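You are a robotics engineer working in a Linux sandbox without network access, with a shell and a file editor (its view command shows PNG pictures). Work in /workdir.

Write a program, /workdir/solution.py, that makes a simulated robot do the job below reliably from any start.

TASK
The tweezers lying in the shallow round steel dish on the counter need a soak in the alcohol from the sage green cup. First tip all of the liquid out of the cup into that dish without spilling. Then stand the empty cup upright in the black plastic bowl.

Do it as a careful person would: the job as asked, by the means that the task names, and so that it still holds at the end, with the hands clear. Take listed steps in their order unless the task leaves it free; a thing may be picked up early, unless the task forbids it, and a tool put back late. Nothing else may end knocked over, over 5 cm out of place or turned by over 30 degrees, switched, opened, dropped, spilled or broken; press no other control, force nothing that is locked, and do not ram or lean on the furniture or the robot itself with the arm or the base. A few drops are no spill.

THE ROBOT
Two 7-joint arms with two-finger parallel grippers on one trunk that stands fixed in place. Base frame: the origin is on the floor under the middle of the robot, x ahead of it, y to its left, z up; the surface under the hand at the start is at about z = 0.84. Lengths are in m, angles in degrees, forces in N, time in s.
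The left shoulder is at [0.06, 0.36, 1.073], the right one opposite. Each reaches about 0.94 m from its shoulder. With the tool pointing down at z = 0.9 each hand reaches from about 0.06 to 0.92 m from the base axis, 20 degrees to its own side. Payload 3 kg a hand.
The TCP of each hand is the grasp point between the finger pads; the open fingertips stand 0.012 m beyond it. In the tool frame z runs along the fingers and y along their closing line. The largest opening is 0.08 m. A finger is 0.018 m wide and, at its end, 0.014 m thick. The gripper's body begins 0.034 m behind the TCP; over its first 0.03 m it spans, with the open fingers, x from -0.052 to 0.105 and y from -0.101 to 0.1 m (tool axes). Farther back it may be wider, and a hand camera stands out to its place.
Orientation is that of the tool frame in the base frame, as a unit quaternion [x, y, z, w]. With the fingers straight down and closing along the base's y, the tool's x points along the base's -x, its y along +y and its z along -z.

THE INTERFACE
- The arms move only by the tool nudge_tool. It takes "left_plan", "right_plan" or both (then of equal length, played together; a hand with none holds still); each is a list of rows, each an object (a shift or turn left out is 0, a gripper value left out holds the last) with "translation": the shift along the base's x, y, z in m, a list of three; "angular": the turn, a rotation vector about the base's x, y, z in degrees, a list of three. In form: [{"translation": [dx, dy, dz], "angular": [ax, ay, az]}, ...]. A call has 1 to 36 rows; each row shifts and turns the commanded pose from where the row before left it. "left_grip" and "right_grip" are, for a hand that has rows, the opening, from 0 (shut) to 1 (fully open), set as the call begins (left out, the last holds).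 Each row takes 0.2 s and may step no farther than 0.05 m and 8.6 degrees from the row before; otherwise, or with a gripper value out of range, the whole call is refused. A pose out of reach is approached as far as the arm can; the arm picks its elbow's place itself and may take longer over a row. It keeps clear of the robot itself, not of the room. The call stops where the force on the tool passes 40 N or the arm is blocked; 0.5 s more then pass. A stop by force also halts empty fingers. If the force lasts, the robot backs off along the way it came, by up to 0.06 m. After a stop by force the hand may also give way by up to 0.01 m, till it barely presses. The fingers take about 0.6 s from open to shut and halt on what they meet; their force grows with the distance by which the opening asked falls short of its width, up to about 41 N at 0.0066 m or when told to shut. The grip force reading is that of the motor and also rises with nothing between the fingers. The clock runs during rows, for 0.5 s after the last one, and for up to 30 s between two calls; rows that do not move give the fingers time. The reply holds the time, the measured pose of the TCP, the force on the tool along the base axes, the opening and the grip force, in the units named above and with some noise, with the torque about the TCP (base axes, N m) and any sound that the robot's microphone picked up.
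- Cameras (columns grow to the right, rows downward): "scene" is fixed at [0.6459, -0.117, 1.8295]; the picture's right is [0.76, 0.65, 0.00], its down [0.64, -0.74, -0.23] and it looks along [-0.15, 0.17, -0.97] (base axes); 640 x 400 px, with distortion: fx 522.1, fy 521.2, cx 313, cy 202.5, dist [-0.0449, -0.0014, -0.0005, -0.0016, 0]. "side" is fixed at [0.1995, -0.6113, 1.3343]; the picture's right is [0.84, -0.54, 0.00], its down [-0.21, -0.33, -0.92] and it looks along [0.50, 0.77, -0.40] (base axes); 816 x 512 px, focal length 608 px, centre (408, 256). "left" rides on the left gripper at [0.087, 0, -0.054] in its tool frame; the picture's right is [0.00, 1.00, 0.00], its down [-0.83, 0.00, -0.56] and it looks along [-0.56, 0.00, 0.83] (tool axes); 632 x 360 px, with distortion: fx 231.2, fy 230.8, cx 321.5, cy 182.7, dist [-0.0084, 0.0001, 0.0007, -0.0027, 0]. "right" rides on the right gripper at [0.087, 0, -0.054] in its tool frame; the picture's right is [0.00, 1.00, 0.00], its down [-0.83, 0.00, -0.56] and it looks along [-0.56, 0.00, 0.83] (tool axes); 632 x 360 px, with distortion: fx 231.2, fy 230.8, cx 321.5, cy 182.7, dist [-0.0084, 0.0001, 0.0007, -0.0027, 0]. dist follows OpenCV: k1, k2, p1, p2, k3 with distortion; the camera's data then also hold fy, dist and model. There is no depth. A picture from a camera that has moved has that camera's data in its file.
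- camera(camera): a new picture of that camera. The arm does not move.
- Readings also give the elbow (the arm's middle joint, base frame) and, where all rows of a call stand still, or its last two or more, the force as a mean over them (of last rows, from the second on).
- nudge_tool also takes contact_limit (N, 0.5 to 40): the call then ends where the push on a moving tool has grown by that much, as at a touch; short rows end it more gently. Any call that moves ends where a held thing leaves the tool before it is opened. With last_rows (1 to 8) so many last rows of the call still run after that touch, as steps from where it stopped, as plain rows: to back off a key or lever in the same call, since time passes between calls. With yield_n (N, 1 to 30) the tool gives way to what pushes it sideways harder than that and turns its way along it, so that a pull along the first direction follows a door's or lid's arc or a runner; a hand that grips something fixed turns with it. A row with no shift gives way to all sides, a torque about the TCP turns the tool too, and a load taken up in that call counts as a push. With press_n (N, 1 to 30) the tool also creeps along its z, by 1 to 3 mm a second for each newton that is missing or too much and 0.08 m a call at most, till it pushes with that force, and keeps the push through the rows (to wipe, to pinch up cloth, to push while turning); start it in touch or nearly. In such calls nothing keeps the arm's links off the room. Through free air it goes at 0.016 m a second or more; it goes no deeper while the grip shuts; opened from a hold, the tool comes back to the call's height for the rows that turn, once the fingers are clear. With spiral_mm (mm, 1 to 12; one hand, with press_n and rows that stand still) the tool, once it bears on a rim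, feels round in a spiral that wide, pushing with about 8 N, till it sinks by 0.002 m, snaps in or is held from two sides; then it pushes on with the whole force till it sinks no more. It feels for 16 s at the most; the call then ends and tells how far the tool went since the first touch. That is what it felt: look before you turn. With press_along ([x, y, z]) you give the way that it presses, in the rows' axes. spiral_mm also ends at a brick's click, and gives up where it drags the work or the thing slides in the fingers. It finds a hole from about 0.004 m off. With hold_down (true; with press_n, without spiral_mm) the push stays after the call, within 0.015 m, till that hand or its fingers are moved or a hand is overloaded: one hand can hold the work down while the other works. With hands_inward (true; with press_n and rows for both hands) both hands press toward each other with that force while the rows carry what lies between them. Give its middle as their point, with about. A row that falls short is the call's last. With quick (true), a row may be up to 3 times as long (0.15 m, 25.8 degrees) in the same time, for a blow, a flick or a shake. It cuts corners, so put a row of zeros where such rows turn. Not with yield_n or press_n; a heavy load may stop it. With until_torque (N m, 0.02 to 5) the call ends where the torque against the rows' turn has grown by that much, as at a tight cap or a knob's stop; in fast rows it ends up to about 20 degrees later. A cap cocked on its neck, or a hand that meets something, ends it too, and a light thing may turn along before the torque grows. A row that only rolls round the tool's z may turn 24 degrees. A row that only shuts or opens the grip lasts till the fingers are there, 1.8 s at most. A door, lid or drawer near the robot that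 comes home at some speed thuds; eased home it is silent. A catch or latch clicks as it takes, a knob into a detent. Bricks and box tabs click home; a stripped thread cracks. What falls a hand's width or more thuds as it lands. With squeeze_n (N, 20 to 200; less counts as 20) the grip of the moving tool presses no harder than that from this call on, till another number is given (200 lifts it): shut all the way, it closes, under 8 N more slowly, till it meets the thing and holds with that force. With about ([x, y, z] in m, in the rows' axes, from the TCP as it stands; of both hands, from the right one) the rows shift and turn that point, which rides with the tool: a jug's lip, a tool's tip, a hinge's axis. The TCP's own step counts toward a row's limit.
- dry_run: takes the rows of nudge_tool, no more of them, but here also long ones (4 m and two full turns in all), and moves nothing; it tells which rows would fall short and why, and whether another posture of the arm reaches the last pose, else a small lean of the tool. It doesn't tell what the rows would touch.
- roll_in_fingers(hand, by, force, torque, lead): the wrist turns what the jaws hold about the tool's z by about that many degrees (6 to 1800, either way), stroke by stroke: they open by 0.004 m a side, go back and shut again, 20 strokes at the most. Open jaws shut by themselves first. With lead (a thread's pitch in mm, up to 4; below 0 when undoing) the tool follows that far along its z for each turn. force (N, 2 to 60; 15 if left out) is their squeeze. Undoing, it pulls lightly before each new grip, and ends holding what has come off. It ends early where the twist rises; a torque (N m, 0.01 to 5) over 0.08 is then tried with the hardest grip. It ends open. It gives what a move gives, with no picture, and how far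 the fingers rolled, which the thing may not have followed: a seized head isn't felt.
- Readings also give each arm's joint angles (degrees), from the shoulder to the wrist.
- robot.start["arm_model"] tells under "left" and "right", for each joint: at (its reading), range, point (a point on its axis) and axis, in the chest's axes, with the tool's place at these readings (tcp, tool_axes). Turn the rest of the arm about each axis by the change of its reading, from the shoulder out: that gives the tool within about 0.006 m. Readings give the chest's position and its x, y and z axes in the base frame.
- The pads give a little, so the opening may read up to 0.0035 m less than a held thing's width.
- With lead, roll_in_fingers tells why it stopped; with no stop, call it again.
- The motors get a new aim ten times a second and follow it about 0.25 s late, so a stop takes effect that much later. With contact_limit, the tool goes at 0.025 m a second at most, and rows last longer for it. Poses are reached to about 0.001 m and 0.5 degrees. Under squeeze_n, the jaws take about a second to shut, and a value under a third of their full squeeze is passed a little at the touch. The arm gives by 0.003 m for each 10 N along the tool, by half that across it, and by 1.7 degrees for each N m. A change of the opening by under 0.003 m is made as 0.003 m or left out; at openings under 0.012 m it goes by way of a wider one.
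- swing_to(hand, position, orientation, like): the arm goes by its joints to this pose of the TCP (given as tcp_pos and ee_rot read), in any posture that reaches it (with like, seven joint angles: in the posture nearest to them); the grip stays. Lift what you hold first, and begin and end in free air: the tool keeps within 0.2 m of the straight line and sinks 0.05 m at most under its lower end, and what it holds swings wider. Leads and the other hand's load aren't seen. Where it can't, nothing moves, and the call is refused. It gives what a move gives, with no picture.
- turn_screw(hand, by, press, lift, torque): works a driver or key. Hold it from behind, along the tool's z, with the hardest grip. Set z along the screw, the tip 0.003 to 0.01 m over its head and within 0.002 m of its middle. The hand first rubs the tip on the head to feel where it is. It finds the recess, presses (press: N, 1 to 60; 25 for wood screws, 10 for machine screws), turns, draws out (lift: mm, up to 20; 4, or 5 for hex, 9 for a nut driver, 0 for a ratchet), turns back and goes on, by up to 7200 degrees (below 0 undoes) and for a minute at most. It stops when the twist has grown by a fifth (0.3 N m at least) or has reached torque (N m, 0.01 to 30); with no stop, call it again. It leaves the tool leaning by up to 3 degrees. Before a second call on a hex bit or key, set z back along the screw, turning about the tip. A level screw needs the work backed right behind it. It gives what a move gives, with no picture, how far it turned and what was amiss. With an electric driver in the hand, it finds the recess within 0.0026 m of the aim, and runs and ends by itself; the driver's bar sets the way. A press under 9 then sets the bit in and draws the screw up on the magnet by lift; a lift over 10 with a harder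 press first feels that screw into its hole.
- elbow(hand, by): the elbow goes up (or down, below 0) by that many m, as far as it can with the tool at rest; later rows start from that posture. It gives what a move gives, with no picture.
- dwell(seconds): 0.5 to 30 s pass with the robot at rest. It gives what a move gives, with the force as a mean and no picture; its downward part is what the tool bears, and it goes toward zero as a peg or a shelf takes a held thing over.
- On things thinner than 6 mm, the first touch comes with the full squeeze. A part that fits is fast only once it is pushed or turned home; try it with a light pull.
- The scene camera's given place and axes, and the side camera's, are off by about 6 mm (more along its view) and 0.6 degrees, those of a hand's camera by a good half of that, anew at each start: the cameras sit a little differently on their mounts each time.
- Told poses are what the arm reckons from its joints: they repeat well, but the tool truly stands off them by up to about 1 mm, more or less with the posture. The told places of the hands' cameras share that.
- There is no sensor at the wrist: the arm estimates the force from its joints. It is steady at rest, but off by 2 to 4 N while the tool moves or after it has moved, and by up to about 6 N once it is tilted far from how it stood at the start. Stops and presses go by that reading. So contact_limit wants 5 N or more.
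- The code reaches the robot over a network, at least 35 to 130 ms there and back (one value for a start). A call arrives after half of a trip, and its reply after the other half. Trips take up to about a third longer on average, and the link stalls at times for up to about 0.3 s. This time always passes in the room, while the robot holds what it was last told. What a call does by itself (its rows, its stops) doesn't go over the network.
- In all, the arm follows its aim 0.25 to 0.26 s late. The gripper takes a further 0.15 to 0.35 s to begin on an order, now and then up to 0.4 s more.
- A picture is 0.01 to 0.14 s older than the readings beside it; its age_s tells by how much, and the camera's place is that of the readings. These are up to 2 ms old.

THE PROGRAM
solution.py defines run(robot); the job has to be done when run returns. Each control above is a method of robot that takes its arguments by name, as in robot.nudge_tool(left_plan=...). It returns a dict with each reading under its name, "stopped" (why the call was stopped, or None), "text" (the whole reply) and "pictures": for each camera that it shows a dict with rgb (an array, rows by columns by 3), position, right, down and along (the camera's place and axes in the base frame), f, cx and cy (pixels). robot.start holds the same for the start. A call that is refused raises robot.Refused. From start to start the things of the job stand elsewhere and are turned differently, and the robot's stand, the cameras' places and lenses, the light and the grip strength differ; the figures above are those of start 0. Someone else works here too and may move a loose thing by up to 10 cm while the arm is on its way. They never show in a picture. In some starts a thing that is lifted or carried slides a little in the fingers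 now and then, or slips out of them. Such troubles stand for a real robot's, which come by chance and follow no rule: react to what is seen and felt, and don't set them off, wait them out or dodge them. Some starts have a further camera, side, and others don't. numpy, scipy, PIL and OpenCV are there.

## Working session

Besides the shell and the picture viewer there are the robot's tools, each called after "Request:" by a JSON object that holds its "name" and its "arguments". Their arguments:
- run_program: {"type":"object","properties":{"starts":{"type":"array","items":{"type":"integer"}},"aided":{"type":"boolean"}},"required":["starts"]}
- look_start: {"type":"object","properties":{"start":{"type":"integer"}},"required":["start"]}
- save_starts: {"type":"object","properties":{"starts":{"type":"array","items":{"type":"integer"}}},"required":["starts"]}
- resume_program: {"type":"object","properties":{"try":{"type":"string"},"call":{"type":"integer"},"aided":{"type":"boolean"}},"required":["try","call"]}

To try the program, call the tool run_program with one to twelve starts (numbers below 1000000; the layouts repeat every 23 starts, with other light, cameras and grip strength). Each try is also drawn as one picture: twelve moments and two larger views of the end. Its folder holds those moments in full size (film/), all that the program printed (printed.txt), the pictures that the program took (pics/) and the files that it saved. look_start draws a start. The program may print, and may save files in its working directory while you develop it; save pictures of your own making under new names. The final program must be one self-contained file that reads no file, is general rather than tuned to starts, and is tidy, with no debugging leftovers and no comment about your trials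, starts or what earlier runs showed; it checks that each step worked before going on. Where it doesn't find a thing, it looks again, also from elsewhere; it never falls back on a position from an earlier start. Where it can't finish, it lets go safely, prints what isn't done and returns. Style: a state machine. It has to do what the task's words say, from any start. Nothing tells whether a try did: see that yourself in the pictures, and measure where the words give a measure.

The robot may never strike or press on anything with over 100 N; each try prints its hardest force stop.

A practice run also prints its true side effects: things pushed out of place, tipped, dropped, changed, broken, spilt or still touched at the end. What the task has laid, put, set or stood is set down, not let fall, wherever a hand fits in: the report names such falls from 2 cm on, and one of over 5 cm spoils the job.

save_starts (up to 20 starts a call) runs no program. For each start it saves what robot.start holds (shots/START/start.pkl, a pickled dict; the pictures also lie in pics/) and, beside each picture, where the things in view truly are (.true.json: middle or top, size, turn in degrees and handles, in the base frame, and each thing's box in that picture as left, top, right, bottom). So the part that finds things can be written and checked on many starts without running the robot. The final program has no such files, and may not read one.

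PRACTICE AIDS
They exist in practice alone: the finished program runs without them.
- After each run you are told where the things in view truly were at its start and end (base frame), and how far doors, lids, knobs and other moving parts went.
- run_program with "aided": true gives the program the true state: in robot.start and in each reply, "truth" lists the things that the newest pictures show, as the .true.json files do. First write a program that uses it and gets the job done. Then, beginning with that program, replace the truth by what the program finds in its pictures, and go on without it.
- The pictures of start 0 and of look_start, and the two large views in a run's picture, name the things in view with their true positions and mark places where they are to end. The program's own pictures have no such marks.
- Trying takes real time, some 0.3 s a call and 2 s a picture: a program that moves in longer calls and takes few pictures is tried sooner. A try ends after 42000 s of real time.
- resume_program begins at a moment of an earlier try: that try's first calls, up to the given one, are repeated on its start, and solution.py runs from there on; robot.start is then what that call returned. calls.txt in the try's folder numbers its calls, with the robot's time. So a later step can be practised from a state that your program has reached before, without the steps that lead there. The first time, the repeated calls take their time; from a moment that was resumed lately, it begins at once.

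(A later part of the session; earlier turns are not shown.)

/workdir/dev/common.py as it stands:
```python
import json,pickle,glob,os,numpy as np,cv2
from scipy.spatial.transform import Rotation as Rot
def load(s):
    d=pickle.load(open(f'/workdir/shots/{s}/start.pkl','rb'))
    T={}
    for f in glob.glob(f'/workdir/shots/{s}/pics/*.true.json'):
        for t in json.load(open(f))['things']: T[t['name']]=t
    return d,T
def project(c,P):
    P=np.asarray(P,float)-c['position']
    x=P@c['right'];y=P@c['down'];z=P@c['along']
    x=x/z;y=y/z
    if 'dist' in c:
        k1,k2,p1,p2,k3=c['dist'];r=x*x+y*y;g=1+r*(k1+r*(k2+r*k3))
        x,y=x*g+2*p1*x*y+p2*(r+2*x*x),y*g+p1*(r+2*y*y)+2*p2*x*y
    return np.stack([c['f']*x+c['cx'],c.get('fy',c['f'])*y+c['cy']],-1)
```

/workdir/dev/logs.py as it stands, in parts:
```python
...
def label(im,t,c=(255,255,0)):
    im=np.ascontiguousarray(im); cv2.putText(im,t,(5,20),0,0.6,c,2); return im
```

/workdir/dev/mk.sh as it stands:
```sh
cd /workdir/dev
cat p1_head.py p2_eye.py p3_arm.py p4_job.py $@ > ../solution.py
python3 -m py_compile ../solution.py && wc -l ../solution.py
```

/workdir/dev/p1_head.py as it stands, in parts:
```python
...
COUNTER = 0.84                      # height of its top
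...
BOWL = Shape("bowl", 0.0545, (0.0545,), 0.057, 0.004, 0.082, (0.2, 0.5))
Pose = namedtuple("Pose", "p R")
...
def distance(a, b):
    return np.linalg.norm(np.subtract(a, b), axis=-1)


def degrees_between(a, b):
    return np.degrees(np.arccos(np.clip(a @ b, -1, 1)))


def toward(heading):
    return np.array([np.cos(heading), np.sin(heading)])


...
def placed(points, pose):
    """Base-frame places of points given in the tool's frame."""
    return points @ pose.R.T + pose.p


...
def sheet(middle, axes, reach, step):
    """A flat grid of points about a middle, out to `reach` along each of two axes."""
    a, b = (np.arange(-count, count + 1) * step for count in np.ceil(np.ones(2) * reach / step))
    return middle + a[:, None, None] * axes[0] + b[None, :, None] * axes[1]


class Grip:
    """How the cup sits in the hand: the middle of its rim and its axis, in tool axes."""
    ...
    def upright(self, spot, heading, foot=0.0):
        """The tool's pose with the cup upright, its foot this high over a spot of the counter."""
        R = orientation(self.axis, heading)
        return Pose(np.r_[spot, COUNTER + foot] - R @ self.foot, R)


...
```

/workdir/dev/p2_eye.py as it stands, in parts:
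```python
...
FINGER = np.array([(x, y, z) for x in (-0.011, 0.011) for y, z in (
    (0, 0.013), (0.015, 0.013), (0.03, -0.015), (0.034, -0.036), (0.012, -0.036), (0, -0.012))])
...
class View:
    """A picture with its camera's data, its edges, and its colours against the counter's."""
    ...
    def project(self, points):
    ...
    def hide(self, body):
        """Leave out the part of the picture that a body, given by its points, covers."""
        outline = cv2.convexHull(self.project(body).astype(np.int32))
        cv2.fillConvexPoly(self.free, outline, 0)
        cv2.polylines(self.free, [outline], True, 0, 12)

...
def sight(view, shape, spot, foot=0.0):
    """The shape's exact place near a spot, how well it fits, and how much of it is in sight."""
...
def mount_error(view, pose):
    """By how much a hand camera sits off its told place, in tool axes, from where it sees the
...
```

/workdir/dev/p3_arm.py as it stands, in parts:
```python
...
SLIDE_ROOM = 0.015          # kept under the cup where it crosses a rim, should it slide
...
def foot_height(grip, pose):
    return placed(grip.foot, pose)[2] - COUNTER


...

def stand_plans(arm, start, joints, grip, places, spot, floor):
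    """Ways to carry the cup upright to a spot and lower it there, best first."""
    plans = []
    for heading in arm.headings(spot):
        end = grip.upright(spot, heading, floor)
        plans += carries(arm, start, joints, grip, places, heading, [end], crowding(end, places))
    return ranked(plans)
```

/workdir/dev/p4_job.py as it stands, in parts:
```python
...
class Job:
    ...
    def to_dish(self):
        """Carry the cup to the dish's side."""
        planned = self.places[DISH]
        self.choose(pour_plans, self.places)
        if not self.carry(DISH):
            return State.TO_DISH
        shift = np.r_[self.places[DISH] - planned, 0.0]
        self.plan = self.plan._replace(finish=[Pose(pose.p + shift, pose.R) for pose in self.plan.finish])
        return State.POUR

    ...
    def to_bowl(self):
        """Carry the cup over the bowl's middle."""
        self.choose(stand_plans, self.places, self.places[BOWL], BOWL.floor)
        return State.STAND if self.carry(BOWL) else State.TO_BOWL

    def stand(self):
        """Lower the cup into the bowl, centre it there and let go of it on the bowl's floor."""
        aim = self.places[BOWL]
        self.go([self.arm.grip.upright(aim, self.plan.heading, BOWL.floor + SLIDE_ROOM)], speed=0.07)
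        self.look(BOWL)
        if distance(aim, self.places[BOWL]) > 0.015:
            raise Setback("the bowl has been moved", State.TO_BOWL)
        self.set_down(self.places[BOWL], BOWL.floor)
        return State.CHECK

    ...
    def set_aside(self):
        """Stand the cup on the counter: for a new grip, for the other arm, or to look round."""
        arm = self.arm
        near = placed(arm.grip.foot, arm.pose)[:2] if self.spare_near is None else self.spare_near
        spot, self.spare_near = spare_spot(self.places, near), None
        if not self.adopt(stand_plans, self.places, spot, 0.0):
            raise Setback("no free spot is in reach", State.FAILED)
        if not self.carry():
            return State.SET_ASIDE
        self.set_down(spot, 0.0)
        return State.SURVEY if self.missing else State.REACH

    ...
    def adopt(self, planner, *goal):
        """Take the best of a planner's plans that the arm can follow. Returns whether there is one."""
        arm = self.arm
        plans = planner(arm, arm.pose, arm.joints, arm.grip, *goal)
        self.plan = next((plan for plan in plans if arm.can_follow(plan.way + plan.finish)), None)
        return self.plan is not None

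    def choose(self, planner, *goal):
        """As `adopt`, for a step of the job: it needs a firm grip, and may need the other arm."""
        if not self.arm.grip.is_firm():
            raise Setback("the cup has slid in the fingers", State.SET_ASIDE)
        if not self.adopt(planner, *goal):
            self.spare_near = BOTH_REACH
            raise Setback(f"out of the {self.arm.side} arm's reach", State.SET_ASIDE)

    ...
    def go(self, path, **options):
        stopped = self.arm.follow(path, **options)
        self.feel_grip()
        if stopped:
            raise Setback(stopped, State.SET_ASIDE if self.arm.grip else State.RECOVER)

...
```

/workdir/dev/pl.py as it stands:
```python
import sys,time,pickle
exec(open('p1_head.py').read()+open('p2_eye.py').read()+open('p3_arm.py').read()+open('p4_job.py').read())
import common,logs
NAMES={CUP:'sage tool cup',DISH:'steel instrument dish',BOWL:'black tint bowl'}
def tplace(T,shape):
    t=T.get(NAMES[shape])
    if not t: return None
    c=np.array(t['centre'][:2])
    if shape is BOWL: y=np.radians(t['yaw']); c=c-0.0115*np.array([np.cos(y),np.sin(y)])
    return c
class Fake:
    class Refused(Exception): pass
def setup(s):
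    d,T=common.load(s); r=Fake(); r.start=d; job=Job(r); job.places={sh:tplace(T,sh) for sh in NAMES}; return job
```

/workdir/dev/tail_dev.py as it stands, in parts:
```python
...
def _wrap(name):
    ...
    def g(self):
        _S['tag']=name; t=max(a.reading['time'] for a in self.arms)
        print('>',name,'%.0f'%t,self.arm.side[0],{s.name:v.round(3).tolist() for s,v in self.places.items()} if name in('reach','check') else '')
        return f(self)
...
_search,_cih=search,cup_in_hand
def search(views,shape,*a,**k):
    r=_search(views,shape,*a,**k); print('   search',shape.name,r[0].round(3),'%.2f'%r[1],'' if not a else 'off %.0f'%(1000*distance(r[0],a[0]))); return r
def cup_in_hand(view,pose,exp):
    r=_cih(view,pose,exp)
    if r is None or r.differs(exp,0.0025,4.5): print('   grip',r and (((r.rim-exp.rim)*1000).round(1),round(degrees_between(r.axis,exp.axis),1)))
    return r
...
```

Request:
{"name": "run_program", "arguments": {"starts": [1,5,12,15]}}

```text
start 1: the program ran to its end; ended at 113 s after 93 calls; force stops 0; side effects: none; picture: runs/017_start1/film.png
truly, at the start (base frame, m): sage tool cup middle [0.972, 0.181, 0.882], turned 148.0 degrees; steel instrument dish middle [0.8, 0.05, 0.856], turned 0.0 degrees; black tint bowl middle [0.607, -0.164, 0.868], turned 100.0 degrees; sprung leg of the tweezers middle [0.798, 0.053, 0.848], turned to 0.0 degrees (shut 0.0, open 5.0); steel tweezers middle [0.8, 0.048, 0.848], turned 0.0 degrees; nail drill switch middle [0.873, -0.258, 0.865], slid to 0.0 (shut 0.0, open 0.012); yellow hair tie middle [0.85, 0.41, 0.842], turned 0.0 degrees; big kabuki brush middle [0.892, 0.328, 0.853], turned -90.0 degrees; cordless nail drill middle [0.905, -0.264, 0.851],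 turned -100.0 degrees
truly, at the end (base frame, m): sage tool cup middle [0.61, -0.175, 0.886], turned 132.0 degrees; steel instrument dish middle [0.8, 0.05, 0.856], turned 0.0 degrees; black tint bowl middle [0.607, -0.164, 0.868], turned 100.0 degrees; nail drill switch middle [0.873, -0.258, 0.865], slid to 0.0 (shut 0.0, open 0.012); steel tweezers middle [0.8, 0.048, 0.848], turned 0.0 degrees; cordless nail drill middle [0.905, -0.264, 0.851], turned -100.0 degrees; sprung leg of the tweezers middle [0.798, 0.053, 0.848], turned to -0.0 degrees (shut 0.0, open 5.0)
truly, parts that move: sprung leg of the tweezers turns from 0 (shut) to 5 (open) degrees: 0 at the start, 0 to 0 on the way, -0 at the end; nail drill switch slides from 0 (shut) to 12 (open) mm: 0 at the start, 0 to 0 on the way, 0 at the end; half-minute key slides from 0 (shut) to 2 (open) mm: -0 at the start, -0 to -0 on the way, -0 at the end; one-minute key slides from 0 (shut) to 2 (open) mm: -0 at the start, -0 to -0 on the way, -0 at the end; wax heater switch slides from 0 (shut) to 12 (open) mm: 0 at the start, 0 to 0 on the way, 0 at the end; cleaner start key slides from 0 (shut) to 2 (open) mm: -0 at the start, -0 to -0 on the way, -0 at the end
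> survey 0 l 
   search cup [0.968 0.182] 1.98 
   search dish [0.794 0.038] 2.95 
   search bowl [ 0.606 -0.182] 2.50 
> reach 0 l {'cup': [0.968, 0.182], 'dish': [0.794, 0.038], 'bowl': [0.606, -0.182]}
> descend 10 l 
> grasp 17 l 
> to_dish 19 l 
   search dish [0.79  0.034] 1.76 off 6
> pour 33 l 
> to_bowl 52 l 
   search bowl [ 0.607 -0.187] 0.79 off 12
TO_BOWL: the bowl isn't where it was
> set_aside 60 l 
   search bowl [ 0.605 -0.175] 0.71 off 4
> survey 76 l 
   search bowl [ 0.606 -0.186] 1.88 
> reach 76 l {'dish': [0.795, 0.05], 'bowl': [0.606, -0.186], 'cup': [0.617, -0.303]}
> descend 83 r 
   search bowl [ 0.607 -0.185] 1.89 off 10
   search bowl [ 0.607 -0.177] 1.45 off 3
   search bowl [ 0.607 -0.173] 1.45 off 3
> grasp 91 r 
> to_bowl 94 r 
   search bowl [ 0.609 -0.175] 1.44 off 0
> stand 99 r 
> check 113 r {'dish': [0.795, 0.05], 'bowl': [0.609, -0.175], 'cup': [0.609, -0.175]}
Done: the liquid is in the dish and the empty cup stands in the bowl.

start 5: the program ran to its end; ended at 103 s after 102 calls; force stops 0; side effects: none; picture: runs/017_start5/film.png
truly, at the start (base frame, m): sage tool cup middle [0.675, 0.198, 0.882], turned -58.0 degrees; steel instrument dish middle [0.8, 0.1, 0.856], turned 0.0 degrees; black tint bowl middle [0.626, -0.008, 0.868], turned -63.0 degrees; nail drill switch middle [0.873, -0.208, 0.865], slid to 0.0 (shut 0.0, open 0.012)
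truly, at the end (base frame, m): sage tool cup middle [0.623, 0.003, 0.886], turned -58.0 degrees; steel instrument dish middle [0.8, 0.1, 0.856], turned 0.0 degrees; black tint bowl middle [0.626, -0.008, 0.868], turned -63.0 degrees; steel tweezers middle [0.8, 0.098, 0.848], turned 0.0 degrees; sprung leg of the tweezers middle [0.798, 0.103, 0.848], turned to 0.0 degrees (shut 0.0, open 5.0); nail drill switch middle [0.873, -0.208, 0.865], slid to 0.0 (shut 0.0, open 0.012); cordless nail drill middle [0.905, -0.214, 0.851], turned -100.0 degrees
truly, parts that move: nail drill switch slides from 0 (shut) to 12 (open) mm: 0 at the start, 0 to 0 on the way, 0 at the end; sprung leg of the tweezers turns from 0 (shut) to 5 (open) degrees: 0 at the start, 0 to 0 on the way, 0 at the end; top counter drawer slides from 0 (shut) to 380 (open) mm: 0 at the start, 0 to 0 on the way, 0 at the end; half-minute key slides from 0 (shut) to 2 (open) mm: -0 at the start, -0 to -0 on the way, -0 at the end; wax heater switch slides from 0 (shut) to 12 (open) mm: 0 at the start, 0 to 0 on the way, 0 at the end
> survey 0 l 
   search cup [0.676 0.194] 3.99 
   search dish [0.796 0.1  ] 3.98 
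   search bowl [0.624 0.004] 3.68 
> reach 0 l {'cup': [0.676, 0.194], 'dish': [0.796, 0.1], 'bowl': [0.624, 0.004]}
> descend 8 l 
   search bowl [0.622 0.002] 2.91 off 3
   search bowl [0.622 0.002] 2.96 off 3
   search bowl [0.622 0.002] 2.95 off 3
   search bowl [0.622 0.002] 2.85 off 3
> grasp 16 l 
> to_dish 18 l 
   search bowl [0.622 0.002] 1.95 off 3
   search bowl [0.622 0.002] 0.46 off 3
   search bowl [ 0.56  -0.042] 0.49 off 79
> pour 31 l 
   search bowl [ 0.558 -0.044] 0.44 off 82
> to_bowl 49 l 
   search bowl [ 0.562 -0.04 ] 0.36 off 76
   search bowl [0.622 0.002] 0.69 off 3
TO_BOWL: the bowl isn't where it was
> set_aside 55 l 
> survey 70 l 
   search bowl [0.622 0.002] 2.87 
> reach 70 l {'dish': [0.797, 0.096], 'bowl': [0.622, 0.002], 'cup': [0.624, -0.126]}
> descend 76 r 
   search bowl [0.624 0.007] 2.21 off 4
   search bowl [0.625 0.004] 1.03 off 3
> grasp 83 r 
> to_bowl 86 r 
> stand 89 r 
> check 103 r {'dish': [0.801, 0.101], 'bowl': [0.622, 0.002], 'cup': [0.623, 0.002]}
Done: the liquid is in the dish and the empty cup stands in the bowl.

start 12: the program ran to its end; ended at 84 s after 82 calls; force stops 0; side effects: none; picture: runs/017_start12/film.png
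truly, at the start (base frame, m): sage tool cup middle [0.654, 0.225, 0.882], turned 69.0 degrees; steel instrument dish middle [0.8, 0.1, 0.856], turned 0.0 degrees; black tint bowl middle [0.628, 0.075, 0.868], turned -58.0 degrees
truly, at the end (base frame, m): sage tool cup middle [0.623, 0.085, 0.886], turned 70.0 degrees; steel instrument dish middle [0.8, 0.1, 0.856], turned 0.0 degrees; black tint bowl middle [0.628, 0.075, 0.868], turned -58.0 degrees; steel tweezers middle [0.8, 0.098, 0.848], turned 0.0 degrees; sprung leg of the tweezers middle [0.798, 0.103, 0.848], turned to 0.0 degrees (shut 0.0, open 5.0); nail drill switch middle [0.873, -0.208, 0.865], slid to 0.0 (shut 0.0, open 0.012)
truly, parts that move: sprung leg of the tweezers turns from 0 (shut) to 5 (open) degrees: 0 at the start, 0 to 0 on the way, 0 at the end; top counter drawer slides from 0 (shut) to 380 (open) mm: 0 at the start, 0 to 0 on the way, 0 at the end; one-minute key slides from 0 (shut) to 2 (open) mm: -0 at the start, -0 to -0 on the way, -0 at the end; half-minute key slides from 0 (shut) to 2 (open) mm: -0 at the start, -0 to -0 on the way, -0 at the end; nail drill switch slides from 0 (shut) to 12 (open) mm: 0 at the start, 0 to 0 on the way, 0 at the end; wax heater switch slides from 0 (shut) to 12 (open) mm: 0 at the start, 0 to 0 on the way, 0 at the end
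> survey 0 l 
   search cup [0.644 0.226] 3.47 
   search dish [0.79 0.1 ] 3.70 
   search bowl [0.614 0.086] 2.83 
> reach 0 l {'cup': [0.644, 0.226], 'dish': [0.79, 0.1], 'bowl': [0.614, 0.086]}
> descend 8 l 
   search bowl [0.612 0.086] 2.12 off 2
   search bowl [0.612 0.086] 1.99 off 20
   search bowl [0.612 0.084] 1.75 off 21
   search bowl [0.612 0.086] 1.84 off 2
> grasp 18 l 
> to_dish 21 l 
   search bowl [0.614 0.084] 1.56 off 2
   search dish [0.797 0.099] 1.95 off 4
   search dish [0.799 0.101] 1.13 off 3
   search dish [0.801 0.097] 0.13 off 2
   search bowl [0.59  0.006] 0.10 off 81
   search bowl [0.616 0.04 ] 0.09 off 44
> pour 46 l 
   search bowl [0.624 0.08 ] 0.10 off 13
> to_bowl 64 l 
   search bowl [0.606 0.024] 0.07 off 60
> stand 70 l 
> check 84 l {'dish': [0.799, 0.099], 'bowl': [0.624, 0.085], 'cup': [0.625, 0.085]}
Done: the liquid is in the dish and the empty cup stands in the bowl.

start 15: the program ran to its end; ended at 100 s after 79 calls; force stops 0; side effects: none; picture: runs/017_start15/film.png
truly, at the start (base frame, m): sage tool cup middle [0.859, 0.163, 0.882], turned 50.0 degrees; steel instrument dish middle [0.8, 0.05, 0.856], turned 0.0 degrees; black tint bowl middle [0.644, -0.208, 0.868], turned -98.0 degrees
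truly, at the end (base frame, m): sage tool cup middle [0.647, -0.197, 0.886], turned 53.0 degrees; steel instrument dish middle [0.8, 0.05, 0.856], turned 0.0 degrees; black tint bowl middle [0.644, -0.208, 0.868], turned -98.0 degrees; nail drill switch middle [0.873, -0.258, 0.865], slid to 0.0 (shut 0.0, open 0.012); cordless nail drill middle [0.905, -0.264, 0.851], turned -100.0 degrees; steel tweezers middle [0.8, 0.048, 0.848], turned 0.0 degrees; sprung leg of the tweezers middle [0.798, 0.053, 0.848], turned to 0.0 degrees (shut 0.0, open 5.0); honey wax cartridge middle [1.04, -0.26, 0.908], turned -90.0 degrees; gold bangle middle [0.88, -0.48, 0.843], turned 0.0 degrees
truly, parts that move: sprung leg of the tweezers turns from 0 (shut) to 5 (open) degrees: 0 at the start, 0 to 0 on the way, 0 at the end; one-minute key slides from 0 (shut) to 2 (open) mm: -0 at the start, -0 to -0 on the way, -0 at the end; half-minute key slides from 0 (shut) to 2 (open) mm: -0 at the start, -0 to -0 on the way, -0 at the end; wax heater switch slides from 0 (shut) to 12 (open) mm: 0 at the start, 0 to 0 on the way, 0 at the end; top counter drawer slides from 0 (shut) to 380 (open) mm: 0 at the start, 0 to 0 on the way, 0 at the end; nail drill switch slides from 0 (shut) to 12 (open) mm: 0 at the start, 0 to 0 on the way, 0 at the end
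> survey 0 l 
   search cup [0.858 0.156] 3.97 
   search dish [0.798 0.046] 3.78 
   search bowl [ 0.646 -0.198] 3.82 
> reach 0 l {'cup': [0.858, 0.156], 'dish': [0.798, 0.046], 'bowl': [0.646, -0.198]}
> descend 9 l 
   search dish [0.8   0.043] 2.71 off 10
   search dish [0.8   0.041] 2.48 off 12
   search dish [0.8   0.043] 2.03 off 10
> grasp 17 l 
> to_dish 20 l 
   grip (array([-3.8,  0.6, 18.1]), np.float64(0.6))
> to_dish 24 l 
TO_DISH: the cup has slid in the fingers
> set_aside 24 l 
> reach 37 l {'dish': [0.8, 0.052], 'bowl': [0.646, -0.198], 'cup': [0.783, 0.157]}
> descend 42 l 
> grasp 49 l 
> to_dish 51 l 
   search bowl [ 0.646 -0.198] 3.00 off 0
> pour 61 l 
   search bowl [ 0.646 -0.198] 3.00 off 0
> to_bowl 79 l 
   search bowl [ 0.646 -0.198] 2.11 off 0
> stand 86 l 
> check 100 l {'dish': [0.798, 0.05], 'bowl': [0.646, -0.196], 'cup': [0.645, -0.196]}
Done: the liquid is in the dish and the empty cup stands in the bowl.
```

```bash
cd /workdir/dev && cat > e5.py <<'E'
exec(open('pl.py').read())
ims=[]
for run in sys.argv[1:]:
    L=pickle.load(open(f'../runs/{run}/log.pkl','rb')); M={}
    for i,e in enumerate(L):
        if e['cam'] not in('left','right'): continue
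        p,R,gap=e['hands'][e['cam']]; pose=Pose(p,R)
        if M.get(e['cam']) is None and gap>0.078: M[e['cam']]=mount_error(View(logs.pic(e)),pose)
        if e['cam']!=e['side'] or e['tag'] not in('to_bowl','stand') or not e['grip']: continue
        G=Grip(*e['grip']); b=e['places']['bowl']
        if distance(placed(G.foot,pose)[:2],b)>0.03: continue
        v=View(logs.pic(e)); v.position+=R@M[e['cam']]
        for s in(1,-1): v.hide(placed((FINGER+[0,gap/2,0])*[1,s,1],pose))
        v.hide(placed(G.points,pose)); f=sight(v,BOWL,b)
        print(run,i,e['tag'],'foot %.3f'%foot_height(G,pose),'fit %.2f seen %.2f'%(f.fit,f.seen),(1000*(f.spot-b)).round(),(1000*M[e['cam']]).round(1))
        if e['tag']=='to_bowl':
            im=logs.pic(e)['rgb'].copy(); im[v.free==0]//=2
            for q in v.project(np.c_[f.spot+BOWL.rim*toward(np.linspace(0,6.28,40)).T,np.full(40,COUNTER+BOWL.height)]): cv2.circle(im,tuple(int(x) for x in q),1,(255,0,0),-1)
            ims.append(logs.label(im,f'{run} {i}'))
logs.sheet(ims,3,'a.png',w=520)
E
python3 e5.py 017_start1 017_start5 017_start12 017_start15
```

```text
017_start1 19 to_bowl foot 0.079 fit -0.00 seen 0.07 [-19.  -6.] [-4.8  0.   1. ]
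017_start1 50 to_bowl foot 0.079 fit 0.68 seen 0.26 [ 2. -2.] [-1.3 -0.8 -4. ]
017_start1 51 stand foot 0.019 fit 0.95 seen 0.38 [-2.  2.] [-1.3 -0.8 -4. ]
017_start1 52 stand foot 0.003 fit 0.98 seen 0.40 [0. 0.] [-1.3 -0.8 -4. ]
017_start5 41 to_bowl foot 0.080 fit 0.14 seen 0.09 [-16.   9.] [-2.  -1.  -4.2]
017_start5 62 to_bowl foot 0.079 fit 0.94 seen 0.37 [0. 0.] [0.5 1.2 2. ]
017_start5 63 stand foot 0.019 fit 0.92 seen 0.37 [-1.  0.] [0.5 1.2 2. ]
017_start5 64 stand foot 0.004 fit 0.90 seen 0.40 [0. 0.] [0.5 1.2 2. ]
017_start12 53 to_bowl foot 0.079 fit 0.88 seen 0.44 [12.  2.] [-0.  -0.5 -1.5]
017_start12 54 stand foot 0.019 fit 0.93 seen 0.38 [ 0. -1.] [-0.  -0.5 -1.5]
017_start12 55 stand foot 0.005 fit 0.96 seen 0.41 [0. 1.] [-0.  -0.5 -1.5]
017_start15 40 to_bowl foot 0.080 fit 0.96 seen 0.34 [0. 2.] [-0.2  0.   2. ]
017_start15 41 stand foot 0.019 fit 0.99 seen 0.38 [0. 0.] [-0.2  0.   2. ]
017_start15 42 stand foot 0.003 fit 0.99 seen 0.42 [0. 0.] [-0.2  0.   2. ]
```

View /workdir/dev/a.png

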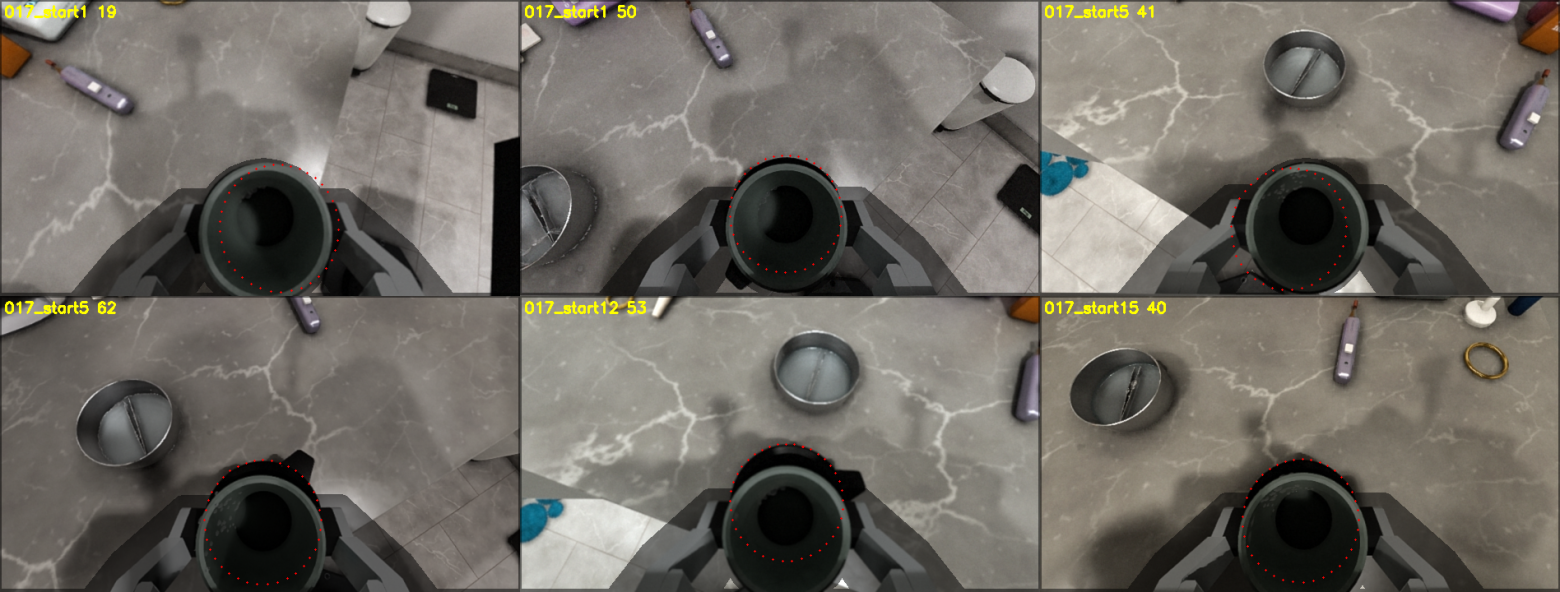

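View /workdir/runs/017_start12/film.png

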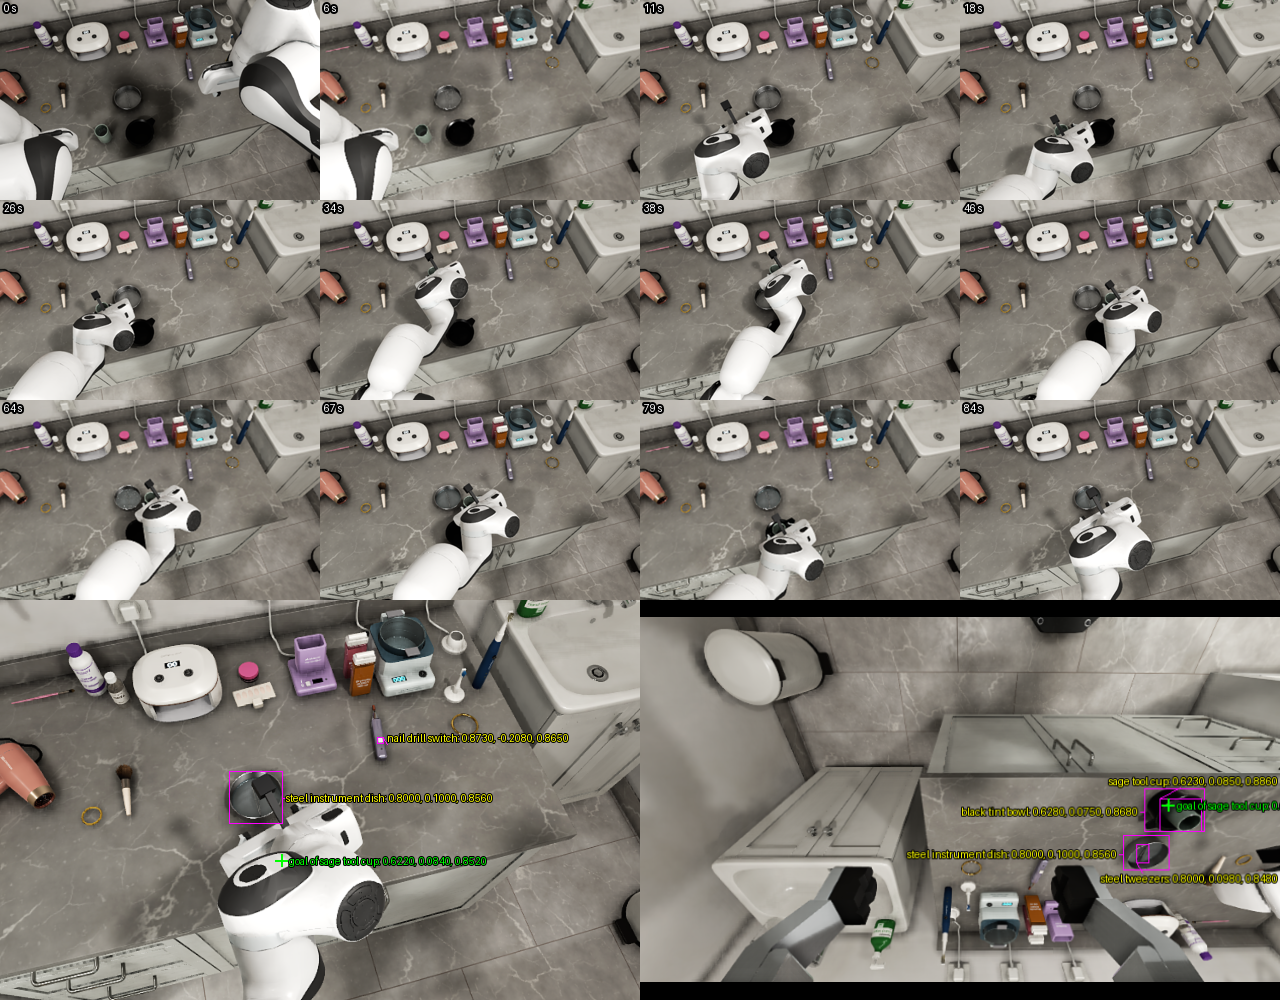

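```bash
cd /workdir/dev && python3 - <<'E'
def rep(a,b):
    global s
    assert s.count(a)==1,(s.count(a),a)
    s=s.replace(a,b)
s=open('p3_arm.py').read()
rep('''def stand_plans(arm, start, joints, grip, places, spot, floor):
    """Ways to carry the cup upright to a spot and lower it there, best first."""''','''def stand_plans(arm, start, joints, grip, places, spot, floor, short=0.0):
    """Ways to carry the cup upright to a spot, or this far short of it, and lower it, best first."""''')
rep("end = grip.upright(spot, heading, floor)","end = grip.upright(spot - short * toward(heading), heading, floor)")
open('p3_arm.py','w').write(s)
s=open('p4_job.py').read()
rep('''        """Carry the cup over the bowl's middle."""
        self.choose(stand_plans, self.places, self.places[BOWL], BOWL.floor)
''','''        """Carry the cup over the bowl, a little short of its middle so that the far rim shows."""
        self.choose(stand_plans, self.places[BOWL], BOWL.floor, 0.02)
''')
rep("self.choose(pour_plans, self.places)","self.choose(pour_plans)")
rep("self.adopt(stand_plans, self.places, spot, 0.0)","self.adopt(stand_plans, spot, 0.0)")
rep("planner(arm, arm.pose, arm.joints, arm.grip, *goal)","planner(arm, arm.pose, arm.joints, arm.grip, self.places, *goal)")
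rep('''        self.go([self.arm.grip.upright(aim, self.plan.heading, BOWL.floor + SLIDE_ROOM)], speed=0.07)
''','''        self.go([self.arm.grip.upright(aim, self.plan.heading, height + SLIDE_ROOM)
                 for height in (BOWL.height, BOWL.floor)], speed=0.08)
''')
open('p4_job.py','w').write(s)
s=open('tail_dev.py').read()
rep("""        print('>',name,'%.0f'%t,self.arm.side[0],{s.name:v.round(3).tolist() for s,v in self.places.items()} if name in('reach','check') else '')""","""        print('>%s %.0f%s'%(name,t,self.arm.side[0]),end=' ')""")
rep("""    r=_search(views,shape,*a,**k); print('   search',shape.name,r[0].round(3),'%.2f'%r[1],'' if not a else 'off %.0f'%(1000*distance(r[0],a[0]))); return r""",
"""    r=_search(views,shape,*a,**k)
    if not a: print('[%s %.1f]'%(shape.name,r[1]),end=' ')
    elif r[1]>0.7 and distance(r[0],a[0])>0.02: print('[%s %.2f off %.0f]'%(shape.name,r[1],1000*distance(r[0],a[0])),end=' ')
    return r""")
rep("""print('   grip',r and (((r.rim-exp.rim)*1000).round(1),round(degrees_between(r.axis,exp.axis),1)))""","""print('[grip',r and ((np.array([exp.ahead,exp.left,exp.axis])@(r.rim-exp.rim)*1000).round().tolist(),int(degrees_between(r.axis,exp.axis))),end='] ')""")
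open('tail_dev.py','w').write(s)
E
sh mk.sh tail_dev.py
```

```text
1062 ../solution.py
```

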